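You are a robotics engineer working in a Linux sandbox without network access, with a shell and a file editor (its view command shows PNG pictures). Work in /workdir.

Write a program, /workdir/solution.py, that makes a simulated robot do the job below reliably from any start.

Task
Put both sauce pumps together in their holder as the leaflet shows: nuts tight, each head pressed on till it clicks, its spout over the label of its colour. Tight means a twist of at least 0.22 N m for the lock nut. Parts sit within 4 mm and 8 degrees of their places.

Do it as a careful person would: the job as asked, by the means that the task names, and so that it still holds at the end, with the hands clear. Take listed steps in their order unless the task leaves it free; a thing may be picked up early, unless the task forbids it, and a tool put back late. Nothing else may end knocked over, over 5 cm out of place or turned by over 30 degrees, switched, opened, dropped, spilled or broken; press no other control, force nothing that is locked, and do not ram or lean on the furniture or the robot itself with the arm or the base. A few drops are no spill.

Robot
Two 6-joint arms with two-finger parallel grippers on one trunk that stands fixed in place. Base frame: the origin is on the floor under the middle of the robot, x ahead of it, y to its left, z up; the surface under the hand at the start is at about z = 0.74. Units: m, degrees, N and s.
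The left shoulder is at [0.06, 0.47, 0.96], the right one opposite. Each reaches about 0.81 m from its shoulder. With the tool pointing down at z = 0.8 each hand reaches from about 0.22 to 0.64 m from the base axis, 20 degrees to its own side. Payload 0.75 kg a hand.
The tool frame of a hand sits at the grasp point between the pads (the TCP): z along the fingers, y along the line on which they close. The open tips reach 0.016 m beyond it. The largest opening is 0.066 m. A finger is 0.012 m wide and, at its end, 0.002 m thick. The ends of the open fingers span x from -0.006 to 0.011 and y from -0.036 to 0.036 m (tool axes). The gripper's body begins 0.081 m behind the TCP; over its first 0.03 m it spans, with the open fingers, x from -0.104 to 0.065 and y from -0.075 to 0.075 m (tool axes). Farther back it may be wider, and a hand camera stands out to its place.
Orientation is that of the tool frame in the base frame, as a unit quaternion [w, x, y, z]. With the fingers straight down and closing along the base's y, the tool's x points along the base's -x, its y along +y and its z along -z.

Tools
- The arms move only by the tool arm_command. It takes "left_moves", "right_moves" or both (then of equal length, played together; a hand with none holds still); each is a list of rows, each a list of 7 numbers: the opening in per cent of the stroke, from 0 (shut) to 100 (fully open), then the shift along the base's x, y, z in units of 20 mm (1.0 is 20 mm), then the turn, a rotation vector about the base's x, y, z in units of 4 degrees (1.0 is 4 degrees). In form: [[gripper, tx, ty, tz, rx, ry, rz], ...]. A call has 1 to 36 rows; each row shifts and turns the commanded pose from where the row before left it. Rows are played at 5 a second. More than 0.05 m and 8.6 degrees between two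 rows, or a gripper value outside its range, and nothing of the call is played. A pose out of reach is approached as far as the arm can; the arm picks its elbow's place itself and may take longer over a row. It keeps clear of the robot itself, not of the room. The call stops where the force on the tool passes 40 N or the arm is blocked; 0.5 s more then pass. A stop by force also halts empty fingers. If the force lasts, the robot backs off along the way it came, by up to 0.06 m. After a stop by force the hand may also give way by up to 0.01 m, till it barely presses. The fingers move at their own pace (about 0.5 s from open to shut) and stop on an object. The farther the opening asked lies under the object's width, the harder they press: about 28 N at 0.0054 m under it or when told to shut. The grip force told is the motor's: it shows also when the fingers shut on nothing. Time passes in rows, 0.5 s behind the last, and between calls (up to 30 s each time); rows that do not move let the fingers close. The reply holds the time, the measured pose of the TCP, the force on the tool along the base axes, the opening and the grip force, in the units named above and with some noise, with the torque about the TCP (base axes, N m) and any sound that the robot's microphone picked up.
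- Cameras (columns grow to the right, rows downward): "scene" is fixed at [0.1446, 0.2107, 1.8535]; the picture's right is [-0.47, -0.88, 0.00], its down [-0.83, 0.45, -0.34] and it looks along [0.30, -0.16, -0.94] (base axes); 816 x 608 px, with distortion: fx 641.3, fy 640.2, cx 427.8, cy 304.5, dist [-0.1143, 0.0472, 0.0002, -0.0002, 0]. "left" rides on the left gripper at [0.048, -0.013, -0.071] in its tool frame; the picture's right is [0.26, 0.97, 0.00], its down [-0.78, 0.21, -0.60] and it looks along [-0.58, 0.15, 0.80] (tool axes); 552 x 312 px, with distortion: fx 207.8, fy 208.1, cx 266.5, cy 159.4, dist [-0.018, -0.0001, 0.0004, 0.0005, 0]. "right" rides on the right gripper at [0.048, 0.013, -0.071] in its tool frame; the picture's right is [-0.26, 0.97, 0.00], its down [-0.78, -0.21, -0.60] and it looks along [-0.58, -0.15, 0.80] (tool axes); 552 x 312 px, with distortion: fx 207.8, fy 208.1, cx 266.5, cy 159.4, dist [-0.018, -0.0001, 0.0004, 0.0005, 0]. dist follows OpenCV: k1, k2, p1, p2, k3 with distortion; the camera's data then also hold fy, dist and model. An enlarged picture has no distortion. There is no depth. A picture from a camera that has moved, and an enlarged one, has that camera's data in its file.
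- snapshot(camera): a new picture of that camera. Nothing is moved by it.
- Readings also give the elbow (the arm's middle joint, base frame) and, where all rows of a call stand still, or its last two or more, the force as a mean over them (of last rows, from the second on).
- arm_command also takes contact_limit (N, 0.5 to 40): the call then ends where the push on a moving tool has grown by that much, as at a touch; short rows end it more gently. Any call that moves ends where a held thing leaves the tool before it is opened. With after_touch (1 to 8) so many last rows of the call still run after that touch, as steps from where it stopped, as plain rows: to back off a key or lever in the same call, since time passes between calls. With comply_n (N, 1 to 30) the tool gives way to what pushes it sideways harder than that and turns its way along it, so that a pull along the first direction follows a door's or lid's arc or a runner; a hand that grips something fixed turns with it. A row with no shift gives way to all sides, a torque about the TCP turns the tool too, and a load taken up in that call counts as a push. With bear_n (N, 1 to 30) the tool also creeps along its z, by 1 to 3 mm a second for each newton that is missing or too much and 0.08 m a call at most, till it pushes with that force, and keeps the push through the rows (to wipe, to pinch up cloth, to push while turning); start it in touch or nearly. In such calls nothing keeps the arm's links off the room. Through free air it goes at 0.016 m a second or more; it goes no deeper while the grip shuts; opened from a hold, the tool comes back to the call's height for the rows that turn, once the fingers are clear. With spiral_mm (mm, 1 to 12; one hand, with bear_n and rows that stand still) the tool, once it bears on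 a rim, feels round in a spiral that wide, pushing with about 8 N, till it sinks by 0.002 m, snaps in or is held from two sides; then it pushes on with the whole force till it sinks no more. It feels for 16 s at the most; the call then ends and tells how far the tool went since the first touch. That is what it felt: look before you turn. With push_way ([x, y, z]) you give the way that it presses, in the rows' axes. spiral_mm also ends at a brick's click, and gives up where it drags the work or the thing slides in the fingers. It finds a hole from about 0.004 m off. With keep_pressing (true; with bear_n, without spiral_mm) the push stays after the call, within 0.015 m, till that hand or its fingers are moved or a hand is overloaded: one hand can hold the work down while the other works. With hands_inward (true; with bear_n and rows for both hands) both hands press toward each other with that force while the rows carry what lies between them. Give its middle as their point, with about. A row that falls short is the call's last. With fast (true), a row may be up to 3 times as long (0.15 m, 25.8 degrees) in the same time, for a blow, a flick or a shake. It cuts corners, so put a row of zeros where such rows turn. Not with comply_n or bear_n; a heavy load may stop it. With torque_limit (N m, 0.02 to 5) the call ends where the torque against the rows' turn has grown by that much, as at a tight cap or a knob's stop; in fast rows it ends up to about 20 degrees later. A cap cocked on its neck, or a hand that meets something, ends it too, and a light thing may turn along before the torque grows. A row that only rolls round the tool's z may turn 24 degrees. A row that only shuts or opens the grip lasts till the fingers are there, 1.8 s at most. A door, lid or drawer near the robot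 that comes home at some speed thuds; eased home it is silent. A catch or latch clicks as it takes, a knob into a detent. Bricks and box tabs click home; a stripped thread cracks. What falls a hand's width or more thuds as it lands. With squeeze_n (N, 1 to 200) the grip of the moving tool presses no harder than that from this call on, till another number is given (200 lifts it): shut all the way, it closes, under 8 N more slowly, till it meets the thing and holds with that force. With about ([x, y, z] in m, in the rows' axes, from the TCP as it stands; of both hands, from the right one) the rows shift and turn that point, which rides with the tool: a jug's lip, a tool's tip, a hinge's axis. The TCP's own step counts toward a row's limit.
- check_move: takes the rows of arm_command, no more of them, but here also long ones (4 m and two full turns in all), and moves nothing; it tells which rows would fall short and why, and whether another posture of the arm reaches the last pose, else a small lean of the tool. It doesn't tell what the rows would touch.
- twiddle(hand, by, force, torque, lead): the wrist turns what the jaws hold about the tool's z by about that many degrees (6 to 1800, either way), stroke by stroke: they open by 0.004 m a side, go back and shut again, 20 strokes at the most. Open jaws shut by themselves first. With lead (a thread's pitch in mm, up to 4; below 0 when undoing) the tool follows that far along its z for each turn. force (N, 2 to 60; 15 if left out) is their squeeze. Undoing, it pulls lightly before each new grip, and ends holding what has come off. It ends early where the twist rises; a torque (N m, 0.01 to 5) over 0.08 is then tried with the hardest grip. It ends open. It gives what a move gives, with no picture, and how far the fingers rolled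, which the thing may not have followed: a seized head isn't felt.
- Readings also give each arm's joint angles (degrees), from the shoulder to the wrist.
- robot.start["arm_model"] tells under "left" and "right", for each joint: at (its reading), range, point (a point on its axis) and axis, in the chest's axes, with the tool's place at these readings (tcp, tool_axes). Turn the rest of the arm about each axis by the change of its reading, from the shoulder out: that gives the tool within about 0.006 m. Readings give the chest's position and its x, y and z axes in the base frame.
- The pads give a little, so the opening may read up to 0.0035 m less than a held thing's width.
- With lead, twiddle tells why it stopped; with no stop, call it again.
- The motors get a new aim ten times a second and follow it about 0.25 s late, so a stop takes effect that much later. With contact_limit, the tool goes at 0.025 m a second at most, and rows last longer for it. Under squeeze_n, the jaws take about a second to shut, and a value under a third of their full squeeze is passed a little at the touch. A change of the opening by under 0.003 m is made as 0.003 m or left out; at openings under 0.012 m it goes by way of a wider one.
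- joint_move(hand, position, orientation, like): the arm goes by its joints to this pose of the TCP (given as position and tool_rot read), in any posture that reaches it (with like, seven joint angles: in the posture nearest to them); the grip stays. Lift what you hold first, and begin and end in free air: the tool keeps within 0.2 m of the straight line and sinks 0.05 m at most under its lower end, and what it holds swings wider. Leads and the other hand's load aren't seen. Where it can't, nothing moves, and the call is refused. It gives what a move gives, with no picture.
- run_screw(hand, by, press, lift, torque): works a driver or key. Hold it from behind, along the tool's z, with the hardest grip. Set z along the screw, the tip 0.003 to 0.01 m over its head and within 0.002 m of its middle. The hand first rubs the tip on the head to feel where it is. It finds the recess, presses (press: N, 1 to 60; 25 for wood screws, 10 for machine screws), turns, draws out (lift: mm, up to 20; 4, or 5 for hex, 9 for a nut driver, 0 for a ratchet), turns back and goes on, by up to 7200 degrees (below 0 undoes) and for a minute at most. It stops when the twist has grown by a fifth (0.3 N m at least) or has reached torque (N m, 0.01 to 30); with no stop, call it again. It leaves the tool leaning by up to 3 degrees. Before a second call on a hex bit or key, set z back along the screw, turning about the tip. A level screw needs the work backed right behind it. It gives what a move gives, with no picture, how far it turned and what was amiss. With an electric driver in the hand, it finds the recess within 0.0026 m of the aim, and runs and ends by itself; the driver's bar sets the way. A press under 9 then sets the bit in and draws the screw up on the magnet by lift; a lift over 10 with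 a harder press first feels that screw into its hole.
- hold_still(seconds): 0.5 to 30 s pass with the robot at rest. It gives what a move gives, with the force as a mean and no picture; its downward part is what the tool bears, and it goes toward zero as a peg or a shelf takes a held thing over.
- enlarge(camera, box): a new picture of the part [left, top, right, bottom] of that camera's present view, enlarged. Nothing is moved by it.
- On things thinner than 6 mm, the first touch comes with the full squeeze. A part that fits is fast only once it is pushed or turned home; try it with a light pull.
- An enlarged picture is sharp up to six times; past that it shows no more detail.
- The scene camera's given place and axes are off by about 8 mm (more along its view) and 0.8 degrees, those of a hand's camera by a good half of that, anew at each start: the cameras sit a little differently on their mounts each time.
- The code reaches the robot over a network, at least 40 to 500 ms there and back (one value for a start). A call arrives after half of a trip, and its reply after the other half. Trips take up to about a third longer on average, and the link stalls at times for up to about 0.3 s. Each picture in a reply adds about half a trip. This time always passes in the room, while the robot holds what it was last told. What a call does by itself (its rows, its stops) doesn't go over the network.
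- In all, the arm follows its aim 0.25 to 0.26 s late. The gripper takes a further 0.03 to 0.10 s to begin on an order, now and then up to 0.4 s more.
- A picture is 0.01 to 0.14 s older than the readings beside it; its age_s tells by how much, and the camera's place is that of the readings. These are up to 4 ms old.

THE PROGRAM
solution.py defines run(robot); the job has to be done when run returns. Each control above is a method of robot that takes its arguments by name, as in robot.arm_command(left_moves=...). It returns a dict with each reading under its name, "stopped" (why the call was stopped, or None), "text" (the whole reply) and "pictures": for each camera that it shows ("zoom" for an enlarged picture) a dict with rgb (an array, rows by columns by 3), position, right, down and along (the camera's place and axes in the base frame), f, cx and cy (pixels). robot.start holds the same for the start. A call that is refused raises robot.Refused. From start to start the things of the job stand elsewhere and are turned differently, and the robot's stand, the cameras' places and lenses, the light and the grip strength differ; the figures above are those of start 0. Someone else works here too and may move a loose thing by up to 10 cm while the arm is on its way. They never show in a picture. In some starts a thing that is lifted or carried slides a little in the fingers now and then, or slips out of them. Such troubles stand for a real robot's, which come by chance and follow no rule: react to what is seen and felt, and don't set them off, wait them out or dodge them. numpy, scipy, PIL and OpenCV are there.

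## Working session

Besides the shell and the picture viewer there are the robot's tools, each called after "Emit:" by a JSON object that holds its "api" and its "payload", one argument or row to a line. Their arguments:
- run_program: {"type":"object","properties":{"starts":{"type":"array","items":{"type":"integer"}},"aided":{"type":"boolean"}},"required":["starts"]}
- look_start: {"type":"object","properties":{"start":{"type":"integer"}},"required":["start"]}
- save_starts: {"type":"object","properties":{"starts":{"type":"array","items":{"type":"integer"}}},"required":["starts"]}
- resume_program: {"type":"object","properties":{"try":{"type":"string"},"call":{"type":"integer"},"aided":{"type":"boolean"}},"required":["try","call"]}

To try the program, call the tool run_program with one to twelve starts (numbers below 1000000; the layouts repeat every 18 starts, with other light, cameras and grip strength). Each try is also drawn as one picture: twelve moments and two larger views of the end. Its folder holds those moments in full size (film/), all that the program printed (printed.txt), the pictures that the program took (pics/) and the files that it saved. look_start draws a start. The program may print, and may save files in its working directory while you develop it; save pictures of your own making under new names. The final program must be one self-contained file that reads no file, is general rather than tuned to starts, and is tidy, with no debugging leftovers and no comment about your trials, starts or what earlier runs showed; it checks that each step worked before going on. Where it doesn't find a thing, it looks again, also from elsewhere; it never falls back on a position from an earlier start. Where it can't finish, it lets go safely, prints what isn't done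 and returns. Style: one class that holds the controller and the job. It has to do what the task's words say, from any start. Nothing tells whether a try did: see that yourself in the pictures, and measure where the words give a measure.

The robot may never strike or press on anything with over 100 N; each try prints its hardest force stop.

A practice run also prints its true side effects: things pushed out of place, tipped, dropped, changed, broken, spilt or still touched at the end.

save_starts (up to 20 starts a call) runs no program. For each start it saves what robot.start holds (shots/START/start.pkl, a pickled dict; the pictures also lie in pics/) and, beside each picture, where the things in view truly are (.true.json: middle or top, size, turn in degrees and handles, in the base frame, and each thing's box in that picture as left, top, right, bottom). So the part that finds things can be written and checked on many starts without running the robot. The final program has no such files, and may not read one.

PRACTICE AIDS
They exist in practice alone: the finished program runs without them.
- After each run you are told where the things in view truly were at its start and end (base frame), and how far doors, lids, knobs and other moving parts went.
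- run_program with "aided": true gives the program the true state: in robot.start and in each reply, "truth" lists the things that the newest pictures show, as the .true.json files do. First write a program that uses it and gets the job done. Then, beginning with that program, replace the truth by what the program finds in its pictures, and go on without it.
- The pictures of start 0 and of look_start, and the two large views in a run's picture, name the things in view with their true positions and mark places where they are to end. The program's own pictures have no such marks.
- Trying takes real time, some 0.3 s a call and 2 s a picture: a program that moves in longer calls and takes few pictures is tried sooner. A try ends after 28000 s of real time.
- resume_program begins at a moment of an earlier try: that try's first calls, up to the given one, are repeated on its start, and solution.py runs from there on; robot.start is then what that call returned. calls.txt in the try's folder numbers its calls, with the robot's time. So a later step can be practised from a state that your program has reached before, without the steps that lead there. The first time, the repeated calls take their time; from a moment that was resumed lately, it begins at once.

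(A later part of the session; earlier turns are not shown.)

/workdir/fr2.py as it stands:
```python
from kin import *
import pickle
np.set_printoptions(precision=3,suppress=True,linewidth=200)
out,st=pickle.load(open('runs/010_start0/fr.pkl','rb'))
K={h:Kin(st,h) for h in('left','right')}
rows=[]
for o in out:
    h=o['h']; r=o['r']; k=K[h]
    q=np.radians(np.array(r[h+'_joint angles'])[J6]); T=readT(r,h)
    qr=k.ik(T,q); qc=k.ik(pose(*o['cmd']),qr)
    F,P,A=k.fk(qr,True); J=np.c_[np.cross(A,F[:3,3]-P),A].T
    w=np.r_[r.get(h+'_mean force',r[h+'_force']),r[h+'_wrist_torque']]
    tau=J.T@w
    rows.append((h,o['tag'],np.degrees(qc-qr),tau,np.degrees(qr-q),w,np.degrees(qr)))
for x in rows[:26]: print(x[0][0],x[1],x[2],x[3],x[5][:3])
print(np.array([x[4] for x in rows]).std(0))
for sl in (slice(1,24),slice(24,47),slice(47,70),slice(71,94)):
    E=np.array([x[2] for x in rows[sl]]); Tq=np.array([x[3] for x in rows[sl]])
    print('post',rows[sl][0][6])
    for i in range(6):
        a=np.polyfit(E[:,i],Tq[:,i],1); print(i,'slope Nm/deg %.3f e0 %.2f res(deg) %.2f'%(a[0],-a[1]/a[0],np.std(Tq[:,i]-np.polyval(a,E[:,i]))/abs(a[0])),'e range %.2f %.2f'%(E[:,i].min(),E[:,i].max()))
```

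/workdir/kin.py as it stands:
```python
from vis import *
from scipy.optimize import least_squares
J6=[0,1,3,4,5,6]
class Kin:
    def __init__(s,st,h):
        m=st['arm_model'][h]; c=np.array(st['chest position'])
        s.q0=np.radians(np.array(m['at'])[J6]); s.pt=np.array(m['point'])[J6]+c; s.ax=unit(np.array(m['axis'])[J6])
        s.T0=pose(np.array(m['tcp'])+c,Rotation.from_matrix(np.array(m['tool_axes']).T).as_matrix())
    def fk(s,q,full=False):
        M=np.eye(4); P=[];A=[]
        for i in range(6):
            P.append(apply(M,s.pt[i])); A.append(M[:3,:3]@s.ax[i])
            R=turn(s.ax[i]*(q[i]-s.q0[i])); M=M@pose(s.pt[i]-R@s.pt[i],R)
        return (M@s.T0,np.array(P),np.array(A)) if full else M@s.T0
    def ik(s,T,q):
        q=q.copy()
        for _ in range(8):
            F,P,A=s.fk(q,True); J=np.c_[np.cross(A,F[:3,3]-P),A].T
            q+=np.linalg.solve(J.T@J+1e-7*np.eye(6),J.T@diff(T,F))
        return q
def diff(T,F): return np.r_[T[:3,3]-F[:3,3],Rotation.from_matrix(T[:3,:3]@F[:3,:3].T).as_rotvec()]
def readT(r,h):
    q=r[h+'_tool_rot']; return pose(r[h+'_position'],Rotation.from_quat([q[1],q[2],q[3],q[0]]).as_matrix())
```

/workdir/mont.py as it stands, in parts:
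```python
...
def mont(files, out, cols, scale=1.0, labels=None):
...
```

```bash
cd /workdir; cat >> fr2.py <<'EOF'
print('-----')
for sl in (slice(1,24),slice(24,47),slice(47,70),slice(71,94)):
    E=np.array([x[2] for x in rows[sl]]); W=np.array([x[5] for x in rows[sl]]); Tq=np.array([x[3] for x in rows[sl]])
    X=np.c_[E,np.ones(len(E))]
    c=np.linalg.lstsq(X,W,rcond=None)[0]; print(c.T); print('res',(W-X@c).std(0))
EOF
python3 fr2.py 2>&1 | sed -n '/-----/,$p'; sed -n 1,40p runs/005_start0/printed.txt | cut -c1-220
```

```text
-----
[[-1.424 -1.646  4.431 -0.282  2.193  1.128  2.536]
 [-0.879 -0.697  2.269 -0.243  1.208  0.288  1.495]
 [-1.68   1.78   2.605 -1.719  0.139  0.086 -0.511]
 [ 0.07  -0.042 -0.037  0.052  0.086  0.038  0.004]
 [-0.234  0.073  0.145 -0.198 -0.095  0.011 -0.067]
 [ 0.018  0.01  -0.004  0.011 -0.008  0.003  0.   ]]
res [0.673 0.264 0.288 0.032 0.045 0.023]
[[ 0.282 -1.996  4.701 -2.293  3.656  0.04  -1.651]
 [ 0.456 -1.437  4.058 -1.708  2.824  0.118 -1.064]
 [ 0.226  0.903  2.395 -0.948  0.936 -0.314  0.488]
 [-0.044 -0.033 -0.028  0.035  0.123  0.039 -0.043]
 [ 0.221  0.126  0.216 -0.046 -0.026 -0.008  0.078]
 [-0.025 -0.011 -0.025  0.005 -0.016 -0.005  0.004]]
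res [0.787 0.637 0.396 0.044 0.053 0.016]
[[-3.086 -2.098  3.725 -0.538  0.309  0.866  1.703]
 [ 0.014 -0.221  0.156 -0.328  0.016 -0.397  0.155]
 [ 0.562  1.809  1.229 -0.682 -0.479 -0.48  -1.595]
 [ 0.022 -0.007 -0.027 -0.115  0.055  0.002 -0.081]
 [ 0.123 -0.039 -0.071 -0.193 -0.316 -0.125 -0.285]
 [-0.062  0.008 -0.011  0.084 -0.026  0.049  0.037]]
res [0.63  0.179 0.28  0.03  0.053 0.022]
[[ 4.988 -2.551  2.686  4.745 -0.001 -1.685  5.799]
 [-0.934  0.516 -0.871 -1.387 -0.202  0.571 -2.194]
 [ 0.625  1.125  1.89  -0.052 -0.073 -0.854  0.03 ]
 [ 0.033 -0.    -0.066  0.029 -0.105 -0.029 -0.008]
 [ 0.105  0.062  0.014 -0.186 -0.214 -0.168 -0.289]
 [ 0.054 -0.023 -0.035 -0.056 -0.025 -0.056 -0.053]]
res [0.781 0.275 0.33  0.022 0.057 0.017]
2.3 [ 100.  100. -140.] 8 0 err [-4.3 -3.4 -2.2] rot [-0.7  1.   0.2] F [-4.0, -3.2, -0.5] [40.7, 30.0, 0.0, 67.2, 0.1, 84.1, 40.5] None
3.4 [0. 0. 0.] 1 0 err [-3.9 -2.8 -1.9] rot [-0.7  0.9  0.2] F [-2.9, -2.8, 0.3] [40.8, 30.0, 0.0, 67.0, 0.1, 84.1, 40.5] None
4.4 [0. 0. 0.] 1 0 err [-3.7 -2.7 -1.8] rot [-0.6  0.9  0.2] F [-3.2, -2.2, -1.3] [40.8, 30.1, 0.0, 67.0, 0.1, 84.0, 40.5] None
5.5 [0. 0. 0.] 1 0 err [-3.5 -2.4 -1.8] rot [-0.6  0.8  0.2] F [-3.3, -1.8, -0.4] [40.8, 30.1, 0.0, 67.0, 0.1, 84.0, 40.5] None
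6.5 [0. 0. 0.] 1 0 err [-3.4 -2.3 -1.8] rot [-0.6  0.8  0.2] F [-2.8, -1.6, -0.1] [40.8, 30.1, 0.0, 66.9, 0.1, 84.0, 40.5] None
9.3 [0. 0. 0.] 10 0 err [-2.9 -2.2 -2.1] rot [-0.6  0.7  0.2] F [-2.3, -2.0, -0.1] [40.8, 30.1, 0.0, 66.9, 0.1, 84.0, 40.5] None
14.1 [0. 0. 0.] 20 0 err [-2.7 -1.9 -2.2] rot [-0.5  0.7  0.2] F [-1.4, -1.9, -0.2] [40.8, 30.2, 0.0, 66.8, 0.1, 83.9, 40.5] None
15.1 [1. 0. 0.] 1 0 err [-3.6 -1.8 -2.2] rot [-0.5  0.7  0.2] F [-3.1, -2.1, -0.4] [40.8, 30.2, 0.0, 66.8, 0.1, 83.9, 40.5] None
16.2 [1. 0. 0.] 1 0 err [-4.2 -1.3 -1.7] rot [-0.5  0.6  0.2] F [-4.3, -3.5, -1.0] [40.8, 30.3, 0.0, 66.6, 0.1, 84.0, 40.5] None
17.3 [1. 0. 0.] 1 0 err [-3.5 -1.  -1.5] rot [-0.5  0.6  0.1] F [-4.2, -3.8, -1.2] [40.7, 30.6, 0.0, 66.0, 0.1, 84.2, 40.5] None
18.3 [1. 0. 0.] 1 0 err [-4.  -0.6 -1.4] rot [-0.5  0.6  0.2] F [-3.9, -3.3, -0.9] [40.6, 30.7, 0.0, 65.8, 0.1, 84.3, 40.4] None
19.3 [1. 0. 0.] 1 0 err [-3.8 -1.8 -1.5] rot [-0.5  0.6  0.1] F [-4.2, -4.1, -0.6] [40.5, 30.7, 0.0, 65.7, 0.1, 84.4, 40.3] None
20.3 [1. 0. 0.] 1 0 err [-3.8 -1.6 -2.1] rot [-0.5  0.6  0.2] F [-4.4, -4.1, -1.4] [40.4, 31.0, 0.0, 65.4, 0.1, 84.4, 40.1] None
21.3 [1. 0. 0.] 1 0 err [-3.8 -1.4 -2. ] rot [-0.5  0.7  0.2] F [-4.1, -3.4, -1.2] [40.3, 31.2, 0.0, 65.0, 0.1, 84.6, 40.1] None
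22.4 [1. 0. 0.] 1 0 err [-4.2 -0.9 -2.1] rot [-0.5  0.7  0.2] F [-4.7, -3.3, -1.2] [40.3, 31.4, 0.0, 64.7, 0.1, 84.8, 40.1] None
23.4 [-1.  0.  0.] 1 0 err [-2.9 -0.7 -2. ] rot [-0.5  0.7  0.2] F [-1.6, -1.6, -1.7] [40.3, 31.5, 0.0, 64.5, 0.1, 84.8, 40.1] None
24.4 [-1.  0.  0.] 1 0 err [-1.9 -0.7 -2. ] rot [-0.5  0.7  0.2] F [-1.1, -0.5, 0.5] [40.3, 31.5, 0.0, 64.5, 0.1, 84.8, 40.1] None
25.5 [-1.  0.  0.] 1 0 err [-1.  -0.8 -2.4] rot [-0.6  0.7  0.2] F [3.1, 1.8, 0.7] [40.3, 31.5, 0.0, 64.6, 0.1, 84.8, 40.1] None
26.6 [-1.  0.  0.] 1 0 err [-0.8 -1.9 -4.6] rot [-0.8  0.9  0.2] F [3.2, 2.6, 0.5] [40.3, 31.5, 0.0, 65.0, 0.1, 84.7, 40.1] None
27.6 [-1.  0.  0.] 1 0 err [-0.2 -2.1 -5.8] rot [-0.8  1.   0.2] F [3.3, 2.6, 1.5] [40.3, 31.5, 0.0, 65.3, 0.1, 84.6, 40.1] None
28.6 [-1.  0.  0.] 1 0 err [-0.9 -1.7 -7.9] rot [-0.9  1.1  0.2] F [4.8, 3.4, 0.2] [40.5, 31.5, 0.0, 65.7, 0.1, 84.4, 40.2] None
29.6 [-1.  0.  0.] 1 0 err [-0.6 -2.1 -9.1] rot [-1.1  1.3  0.2] F [5.2, 3.7, 0.8] [40.5, 31.5, 0.0, 66.0, 0.1, 84.2, 40.2] None
30.7 [-1.  0.  0.] 1 0 err [ -0.5  -2.7 -10.8] rot [-1.1  1.4  0.2] F [4.6, 3.5, 0.9] [40.5, 31.5, 0.0, 66.3, 0.1, 84.1, 40.3] None
31.7 [0. 1. 0.] 1 0 err [ -1.2  -2.8 -10.5] rot [-1.1  1.4  0.2] F [1.8, -0.2, -0.8] [40.7, 31.4, 0.0, 66.3, 0.1, 84.1, 40.4] None
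32.7 [0. 1. 0.] 1 0 err [ -1.3  -3.7 -10.2] rot [-1.1  1.4  0.2] F [-0.7, -0.6, -1.0] [40.7, 31.4, 0.0, 66.3, 0.1, 84.0, 40.5] None
33.7 [0. 1. 0.] 1 0 err [-1.  -3.5 -8.7] rot [-1.   1.1  0.2] F [-0.6, -2.2, -1.5] [40.8, 31.4, 0.0, 66.0, 0.1, 84.1, 40.5] None
34.7 [0. 1. 0.] 1 0 err [-0.5 -3.3 -5.9] rot [-0.8  1.   0.2] F [-3.5, -2.7, -1.5] [40.8, 31.4, 0.0, 65.5, 0.1, 84.4, 40.6] None
35.8 [0. 1. 0.] 1 0 err [-1.3 -3.2 -5.7] rot [-0.8  1.   0.2] F [-2.4, -3.2, -0.7] [41.0, 31.4, 0.0, 65.5, 0.1, 84.4, 40.7] None
36.8 [0. 1. 0.] 1 0 err [-1.2 -4.1 -5.5] rot [-0.8  0.9  0.2] F [-3.1, -1.9, -0.8] [41.0, 31.4, 0.0, 65.4, 0.1, 84.4, 40.8] None
37.9 [0. 1. 0.] 1 0 err [-0.6 -3.9 -3.6] rot [-0.6  0.7  0.1] F [-2.7, -2.3, 0.0] [41.1, 31.4, 0.0, 65.0, 0.1, 84.5, 40.9] None
38.9 [0. 1. 0.] 1 0 err [-0.6 -4.1 -2.6] rot [-0.5  0.7  0.2] F [-4.3, -4.1, -1.5] [41.1, 31.4, 0.0, 64.8, 0.1, 84.6, 40.9] None
39.9 [ 0. -1.  0.] 1 0 err [-0.5 -2.9 -2.5] rot [-0.5  0.6  0.2] F [-3.8, -3.4, -1.0] [41.1, 31.4, 0.0, 64.8, 0.1, 84.7, 40.9] None
40.9 [ 0. -1.  0.] 1 0 err [-0.4 -1.9 -2.4] rot [-0.5  0.6  0.2] F [-0.4, -0.7, -0.6] [41.1, 31.4, 0.0, 64.7, 0.1, 84.7, 40.9] None
41.9 [ 0. -1.  0.] 1 0 err [-0.5 -0.9 -2.5] rot [-0.5  0.6  0.2] F [0.1, -0.2, 0.7] [41.1, 31.5, 0.0, 64.8, 0.1, 84.7, 40.9] None
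42.9 [ 0. -1.  0.] 1 0 err [-0.8 -0.2 -3.1] rot [-0.6  0.7  0.2] F [3.0, 1.8, 1.5] [41.1, 31.5, 0.0, 64.9, 0.1, 84.7, 40.9] None
44.0 [ 0. -1.  0.] 1 0 err [-1.4  0.4 -4.7] rot [-0.7  0.9  0.2] F [2.5, 3.0, 1.4] [41.1, 31.5, 0.0, 65.2, 0.1, 84.5, 40.9] None
45.0 [ 0. -1.  0.] 1 0 err [-1.5  0.7 -5.2] rot [-0.8  0.9  0.1] F [3.1, 2.8, 1.0] [41.0, 31.5, 0.0, 65.3, 0.1, 84.5, 40.9] None
46.0 [ 0. -1.  0.] 1 0 err [-1.2  0.8 -6.8] rot [-0.8  1.   0.1] F [2.9, 3.0, 1.0] [41.0, 31.4, 0.0, 65.6, 0.0, 84.3, 40.8] None
47.0 [ 0. -1.  0.] 1 0 err [-1.8  0.8 -8. ] rot [-1.   1.1  0.1] F [3.4, 3.5, 0.2] [40.9, 31.4, 0.0, 65.8, 0.0, 84.3, 40.7] None
48.0 [ 0.  0. -1.] 1 0 err [-1.7  0.  -8.7] rot [-1.   1.3  0.1] F [3.7, 3.4, 0.1] [40.9, 31.4, 0.0, 66.2, 0.0, 84.0, 40.7] None
```

```bash
cd /workdir
python3 -c "
import pickle
for f in ['runs/006_start0','runs/008_start0']:
    D=pickle.load(open(f+'/data.pkl','rb'))
    print(f,[(i,d['cam'][0],d['tag']) for i,d in enumerate(D)])
"; ls runs; ls runs/00[1-4]*/pics | head -60; cat mont.py
```

```text
runs/006_start0 [(0, 's', ''), (1, 's', ''), (2, 's', ''), (3, 's', ''), (4, 's', ''), (5, 's', ''), (6, 's', ''), (7, 's', ''), (8, 's', ''), (9, 's', ''), (10, 's', ''), (11, 'r', ''), (12, 'r', ''), (13, 'r', ''), (14, 'r', ''), (15, 'r', ''), (16, 'r', ''), (17, 'r', ''), (18, 'r', ''), (19, 'r', ''), (20, 'r', ''), (21, 'r', ''), (22, 'r', ''), (23, 'r', ''), (24, 'r', ''), (25, 'r', ''), (26, 'l', ''), (27, 'l', ''), (28, 'l', ''), (29, 'l', ''), (30, 'l', ''), (31, 'l', ''), (32, 'l', ''), (33, 'l', '')]
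runs/008_start0 [(0, 'l', ''), (1, 'l', ''), (2, 'l', ''), (3, 'l', ''), (4, 'l', ''), (5, 'l', ''), (6, 'l', ''), (7, 'l', ''), (8, 'l', ''), (9, 'l', ''), (10, 'l', ''), (11, 'l', ''), (12, 'l', ''), (13, 'l', '')]
001_start0
004_start0
005_start0
006_start0
007_start0
007_start7
008_start0
009_start0
010_start0
runs/001_start0/pics:
000_left.json
000_left.png
000_right.json
000_right.png
000_scene.json
000_scene.png
001_zoom.json
001_zoom.png
002_zoom.json
002_zoom.png
003_zoom.json
003_zoom.png
004_zoom.json
004_zoom.png
005_zoom.json
005_zoom.png
006_zoom.json
006_zoom.png
007_zoom.json
007_zoom.png
008_zoom.json
008_zoom.png

runs/004_start0/pics:
000_left.json
000_left.png
000_right.json
000_right.png
000_scene.json
000_scene.png
003_right.json
003_right.png
004_left.json
004_left.png
005_zoom.json
005_zoom.png
007_zoom.json
007_zoom.png
008_zoom.json
008_zoom.png
012_zoom.json
012_zoom.png
import sys, numpy as np
from PIL import Image, ImageDraw
def mont(files, out, cols, scale=1.0, labels=None):
    ims=[Image.open(f).convert('RGB') if isinstance(f,str) else Image.fromarray(f) for f in files]
    ims=[i.resize((int(i.width*scale),int(i.height*scale)),Image.LANCZOS) if scale!=1 else i for i in ims]
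    w=max(i.width for i in ims); h=max(i.height for i in ims)
    rows=(len(ims)+cols-1)//cols
    M=Image.new('RGB',(w*cols,h*rows))
    d=ImageDraw.Draw(M)
    for k,i in enumerate(ims):
        M.paste(i,((k%cols)*w,(k//cols)*h))
        l = labels[k] if labels else (files[k][-32:] if isinstance(files[k],str) else str(k))
        d.text(((k%cols)*w+3,(k//cols)*h+3),l,fill=(255,255,0))
    M.save(out)
if __name__=='__main__':
    mont(sys.argv[4:],sys.argv[1],int(sys.argv[2]),float(sys.argv[3]))
```

```bash
cd /workdir; python3 -c "
import pickle
from mont import mont
D=pickle.load(open('runs/006_start0/data.pkl','rb'))
mont([d['pic']['rgb'] for d in D[11:26]],'v/a.png',3,1.0,[str(i) for i in range(11,26)])
mont([d['pic']['rgb'] for d in D[26:34]],'v/b.png',3,1.0,[str(i) for i in range(26,34)])
"
```

```text
(no output)
```

View /workdir/v/a.png

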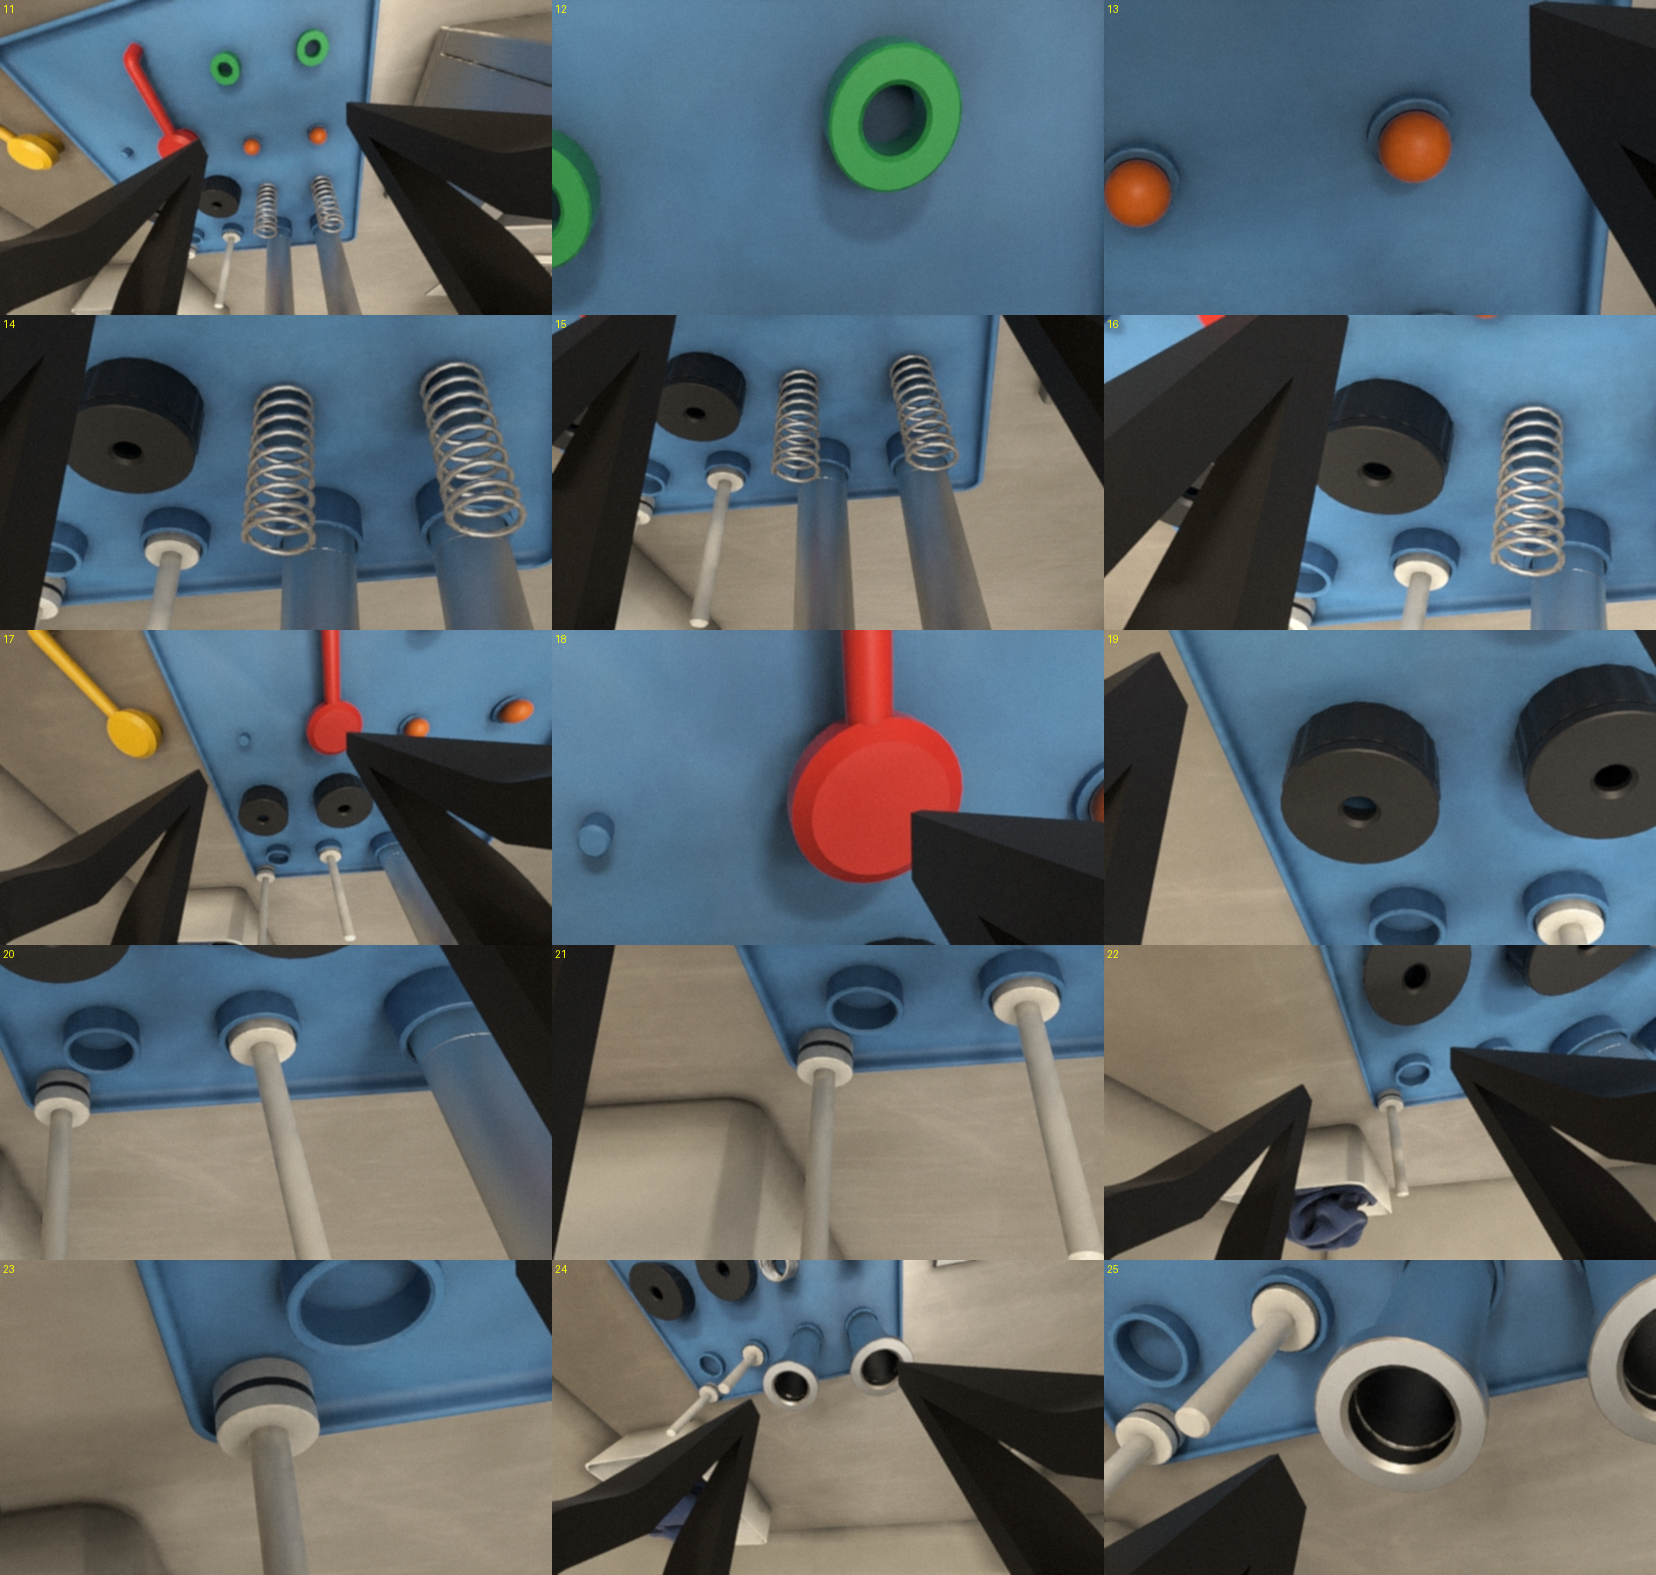

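View /workdir/v/b.png

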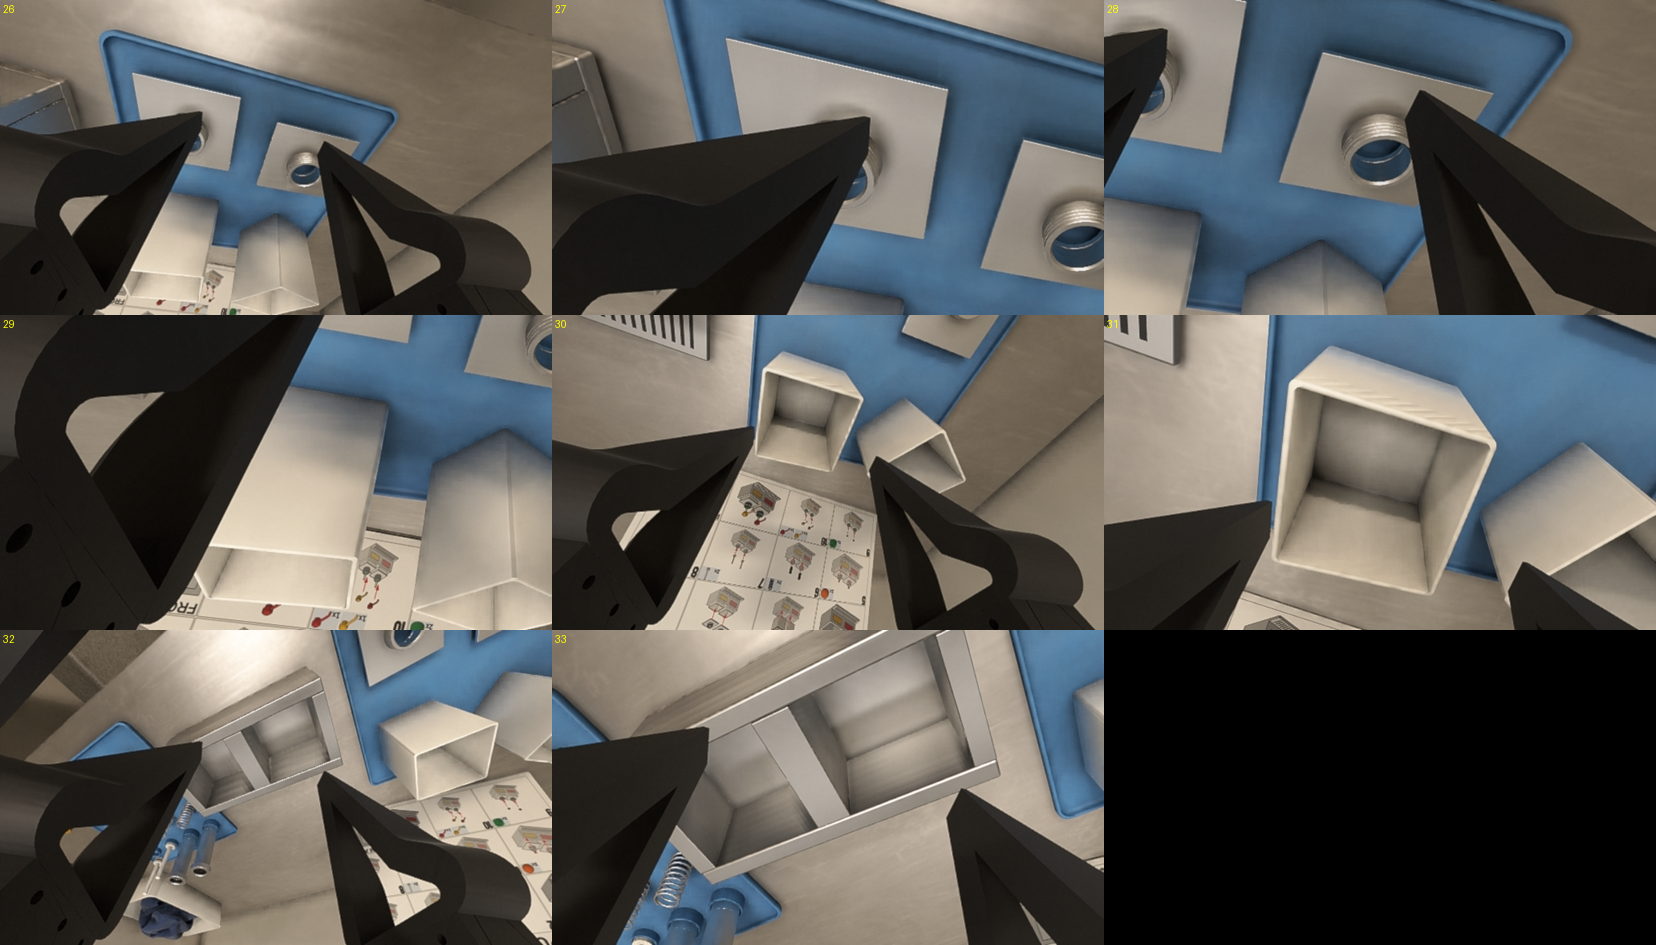

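```bash
cd /workdir; python3 - <<'EOF'
import json,glob,pickle,numpy as np
np.set_printoptions(precision=3,suppress=True,linewidth=220)
for s in list(range(18))+[18,19,20,26,34,36,1000,2005,54321]:
    T={}
    for f in glob.glob(f'shots/{s}/pics/*.true.json'):
        j=json.load(open(f)); j=j if isinstance(j,list) else j.get('things',j)
        for t in j: T[(t['name'],tuple(t['centre']))]=t
    h=[t for t in T.values() if 'holder' in t['name']][0]
    a=np.radians(h['yaw']); c=np.array(h['centre'][:2])+.027*np.array([-np.sin(a),np.cos(a)])
    pk=[c+x*np.array([np.cos(a),np.sin(a)]) for x in(-.06,.06)]
    b=[t['centre'][:2] for t in T.values() if 'barrel' in t['name']]
    pl=[t['centre'] for t in T.values() if 'plunger' in t['name']]
    print(s,c,int(h['yaw']),h['foot_top_z'][0],'R',np.array([np.hypot(*(p-[.06,-.47])) for p in pk]),'L',np.array([np.hypot(*(p-[.06,.47])) for p in pk]),'bar',b[:1],'pl',pl)
st=pickle.load(open('shots/3/start.pkl','rb')); print(st['chest position'],st['chest axes']); print(st['arm_model']['right']['range'])
EOF
```

```text
0 [0.395 0.015] 85 0.74 R [0.538 0.643] L [0.611 0.521] bar [[0.535, -0.191]] pl [[0.535, -0.326, 0.795], [0.572, -0.416, 0.795]]
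1 [0.499 0.074] 73 0.74 R [0.644 0.755] L [0.619 0.569] bar [[0.585, -0.141]] pl [[0.602, -0.401, 0.79], [0.566, -0.301, 0.795]]
2 [0.398 0.025] -6 0.74 R [0.573 0.63 ] L [0.52  0.601] bar [[0.519, -0.193]] pl [[0.55, -0.362, 0.795], [0.543, -0.42, 0.795]]
3 [0.433 0.079] 24 0.74 R [0.613 0.715] L [0.524 0.564] bar [[0.585, -0.141]] pl [[0.596, -0.426, 0.79], [0.585, -0.341, 0.795]]
4 [0.476 0.083] -21 0.74 R [0.678 0.711] L [0.513 0.624] bar [[0.585, -0.141]] pl [[0.618, -0.4, 0.79], [0.516, -0.421, 0.79]]
5 [0.479 0.016] -90 0.74 R [0.688 0.598] L [0.575 0.663] bar [[0.535, -0.188]] pl [[0.521, -0.36, 0.795], [0.498, -0.486, 0.79]]
6 [ 0.407 -0.036] -167 0.74 R [0.604 0.51 ] L [0.638 0.595] bar [[0.535, -0.191]] pl [[0.535, -0.326, 0.795], [0.517, -0.369, 0.795]]
7 [ 0.396 -0.027] -165 0.74 R [0.604 0.51 ] L [0.622 0.583] bar [[0.535, -0.191]] pl [[0.535, -0.326, 0.795], [0.558, -0.473, 0.79]]
8 [0.427 0.009] 107 0.74 R [0.571 0.64 ] L [0.645 0.534] bar [[0.535, -0.191]] pl [[0.476, -0.482, 0.79], [0.557, -0.409, 0.795]]
9 [0.418 0.003] -101 0.74 R [0.647 0.54 ] L [0.55 0.63] bar [[0.535, -0.191]] pl [[0.57, -0.402, 0.795], [0.527, -0.472, 0.79]]
10 [0.449 0.017] 97 0.74 R [0.583 0.667] L [0.648 0.549] bar [[0.535, -0.191]] pl [[0.572, -0.33, 0.795], [0.54, -0.452, 0.79]]
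11 [0.529 0.07 ] -88 0.74 R [0.76  0.673] L [0.578 0.658] bar [[0.585, -0.141]] pl [[0.556, -0.284, 0.795], [0.611, -0.415, 0.79]]
12 [0.472 0.091] 24 0.74 R [0.644 0.748] L [0.539 0.586] bar [[0.535, -0.141]] pl [[0.52, -0.315, 0.795], [0.561, -0.368, 0.795]]
13 [ 0.445 -0.046] 84 0.74 R [0.526 0.622] L [0.689 0.601] bar [[0.535, -0.241]] pl [[0.568, -0.427, 0.795], [0.496, -0.523, 0.79]]
14 [0.411 0.015] 92 0.74 R [0.553 0.647] L [0.624 0.527] bar [[0.535, -0.191]] pl [[0.507, -0.462, 0.79], [0.565, -0.483, 0.79]]
15 [0.469 0.065] 84 0.74 R [0.623 0.725] L [0.615 0.54 ] bar [[0.585, -0.141]] pl [[0.616, -0.292, 0.795], [0.591, -0.421, 0.79]]
16 [0.392 0.034] -26 0.74 R [0.599 0.614] L [0.495 0.602] bar [[0.535, -0.191]] pl [[0.574, -0.468, 0.79], [0.535, -0.391, 0.795]]
17 [0.477 0.123] 6 0.74 R [0.687 0.766] L [0.503 0.586] bar [[0.574, -0.143]] pl [[0.571, -0.278, 0.795], [0.576, -0.371, 0.795]]
18 [0.395 0.015] 85 0.74 R [0.538 0.643] L [0.611 0.521] bar [[0.535, -0.191]] pl [[0.535, -0.326, 0.795], [0.572, -0.416, 0.795]]
19 [0.499 0.074] 73 0.74 R [0.644 0.755] L [0.619 0.569] bar [[0.585, -0.141]] pl [[0.602, -0.401, 0.79], [0.566, -0.301, 0.795]]
20 [0.398 0.025] -6 0.74 R [0.573 0.63 ] L [0.52  0.601] bar [[0.519, -0.193]] pl [[0.55, -0.362, 0.795], [0.543, -0.42, 0.795]]
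26 [0.427 0.009] 107 0.74 R [0.571 0.64 ] L [0.645 0.534] bar [[0.535, -0.191]] pl [[0.476, -0.482, 0.79], [0.557, -0.409, 0.795]]
34 [0.392 0.034] -26 0.74 R [0.599 0.614] L [0.495 0.602] bar [[0.535, -0.191]] pl [[0.574, -0.468, 0.79], [0.535, -0.391, 0.795]]
36 [0.395 0.015] 85 0.74 R [0.538 0.643] L [0.611 0.521] bar [[0.535, -0.191]] pl [[0.535, -0.326, 0.795], [0.572, -0.416, 0.795]]
1000 [0.449 0.017] 97 0.74 R [0.583 0.667] L [0.648 0.549] bar [[0.535, -0.191]] pl [[0.572, -0.33, 0.795], [0.54, -0.452, 0.79]]
2005 [ 0.396 -0.027] -165 0.74 R [0.604 0.51 ] L [0.622 0.583] bar [[0.535, -0.191]] pl [[0.535, -0.326, 0.795], [0.558, -0.473, 0.79]]
54321 [0.469 0.065] 84 0.74 R [0.623 0.725] L [0.615 0.54 ] bar [[0.585, -0.141]] pl [[0.616, -0.292, 0.795], [0.591, -0.421, 0.79]]
[0.0001, -0.0002, 0.96] [[1.0, 0.0, 0.0], [0.0, 1.0, 0.0], [0.0, 0.0, 1.0]]
[[-175.0, 175.0], [-104.0, 70.0], [0.0, 0.0], [2.0, 178.0], [-175.0, 175.0], [-105.0, 126.0], [-175.0, 175.0]]
```

```bash
cd /workdir; python3 -c "
from mont import mont
mont([f'shots/{s}/pics/000_scene.png' for s in (1,3,11,12,15,17)],'v/a.png',3,.7)
"; cat cal2.py | head -40; cat fing2.py | head -50
```

```text
import pickle,sys
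from kin import *
np.set_printoptions(precision=2,suppress=True,linewidth=200)
run=sys.argv[1]
out=pickle.load(open(f'runs/{run}/cams.pkl','rb')); st=pickle.load(open(f"shots/{run.split('start')[1]}/start.pkl",'rb'))
for h in ('right','left'):
    K=Kin(st,h); O=[o for o in out if o['cam']==h and o['sc']>.62]
    X=inv(readT(st,h))@View(st['pictures'][h]).T
    for o in O:
        o['q']=np.radians(np.array(o['r'][h+'_joint angles'])[J6]); o['chk']=diff(K.fk(o['q']),readT(o['r'],h))
        o['q']=K.ik(o['T0']@inv(X),o['q'])
        F,P,A=K.fk(o['q'],True)
        ms=[((P[1]+P[2])/2,.8,2),((P[2]+P[4])/2,.7,4),(F[:3,3]-F[:3,2]*.11,.9,6)]
        o['tau']=np.array([sum(A[j]@np.cross(c-P[j],-UP*9.81*m) for c,m,n in ms if j<n) for j in range(6)])
    print(h,len(O),'fk-vs-read rms',np.std([o['chk'] for o in O],0)*1000)
    def model(x,o,mode):
        dq=x[:6]+(x[12:18]*o['tau']*.01 if mode>0 else 0)+(x[18:24]*np.tanh(o['tau']/.05) if mode>1 else 0)
        return K.fk(o['q']+dq)@X@pose(x[6:9],turn(x[9:12]))
    for mode in (0,1,2):
        def res(x): return np.concatenate([diff(o['T'],model(x,o,mode))/[.001,.001,.001,.003,.003,.003] for o in O]+[x[:6]/.05,x[6:9]/.006,x[9:12]/.008,x[12:18]/5,x[18:]/.02])
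        x=least_squares(res,np.zeros(24),loss='soft_l1').x
        E=np.array([diff(o['T'],model(x,o,mode)) for o in O])
        print(' mode',mode,'off',np.degrees(x[:6]),'cam',x[6:9]*1000,np.degrees(x[9:12]),'k',np.degrees(x[12:18]*.01),'b',np.degrees(x[18:]))
        print('    mad mm',np.median(abs(E[:,:3]),0)*1480,'deg',np.degrees(np.median(abs(E[:,3:]),0))*1.48)
    print(' per-pose joint errors (deg), tau')
    for o in O[:int(sys.argv[2])]:
        qt=K.ik(o['T']@inv(X@pose(x[6:9],turn(x[9:12]))),o['q']); print('  ',o['i'],o['tag'][0],np.degrees(o['q']).round(),np.degrees(qt-o['q']),o['tau'][1:5])
from fing import *
import copy
names='zt xa xb sa sb t0 oy ox e'.split()
x0=np.r_[18.3,6.9,-2.9,.04,.25,1.2,.36,.25,0, np.zeros(24)]
def finger_pts(p,w,sg):
    zt,xa,xb,sa,sb,t0,oy,ox,e=p
    L=[];y=w*500+e
    s=np.linspace(2,40,20)
    
    L.append((np.c_[xb-sb*s,y+sa*s,zt-s],[-sb,sa,-1],'far'))
    L.append((np.c_[xa+ox*s,y+t0+oy*s,zt-s],[ox,oy,-1],'outer'))
    s=np.linspace(.12,.88,8)
    L.append((np.c_[xa+(xb-xa)*s,y+0*s,zt+0*s],[1,0,0],'tip'))
    P=np.concatenate([l[0] for l in L])*[1,sg,1]/1000; D=np.concatenate([np.tile(unit(np.array(l[1],float)),(len(l[0]),1)) for l in L])*[1,sg,1]
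    return P,D,np.concatenate([[l[2]]*len(l[0]) for l in L])
keys=list(MO)
def cam(x,s,h,v):
    k=keys.index((s,h)); m=x[9+6*k:15+6*k]; u=copy.copy(v); u.T=pose(v.eye+m[:3]/1000,turn(np.radians(m[3:]))@v.T[:3,:3]); return u
x=x0.copy()
use=[q for q in VS if q[3]>.035]
# start each hand from its tip corner
for it,width in enumerate([10,8,6,4,3,2,1.5,1,1,.7]):
    C=[]
    for s,h,tag,w,v in use:
        u=cam(x,s,h,v); sc=v.f/480
        for sg in (-1,1):
            P,D,N=finger_pts(x[:9],w,sg); uv=u.project(P); n=u.normals(P,D); wd=max(.7,width*sc)
            off,wt=u.crossings(uv,n,np.ceil(2.5*wd+1)); wt=wt**3*np.exp(-.5*(off/wd/1.5)**2); k=wt.argmax(1); i=np.arange(len(k))
            ok=(wt.max(1)>.05)&u.sees(uv)&((N!='near')|(it>5))
            C.append((s,h,w,v,sg,uv+n*off[i,k][:,None],n,ok,N,wd))
    def res(x,show=False):
        r=[]
        for s,h,w,v,sg,t,n,ok,N,wd in C:
            r.append((((cam(x,s,h,v).project(finger_pts(x[:9],w,sg)[0])-t)*n).sum(1)/wd)[ok])
        m=x[9:].reshape(4,6)
        return np.concatenate(r+[(m[:,:3]/.3).ravel(),(m[:,3:]/.03).ravel(),[x[8]/1]])
    x=least_squares(res,x,loss='soft_l1',f_scale=.5).x
    print(it,dict(zip(names,x[:9].round(3).tolist())),np.median(abs(res(x))))
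print(x[9:].reshape(4,6))
ims=[]
for s,h,tag,w,v in [use[i] for i in (1,3,7,0,13,19)]:
    u=cam(x,s,h,v); im=(255*(v.rgb/255.)**.6).astype('u1')
    for sg in (-1,1):
        for a,b in u.project(finger_pts(x[:9],w,sg)[0]): cv2.circle(im,(int(a*16),int(b*16)),16,(255,0,0),-1,cv2.LINE_AA,4)
    ims.append(im)
mont(ims,'v/a.png',3)
```

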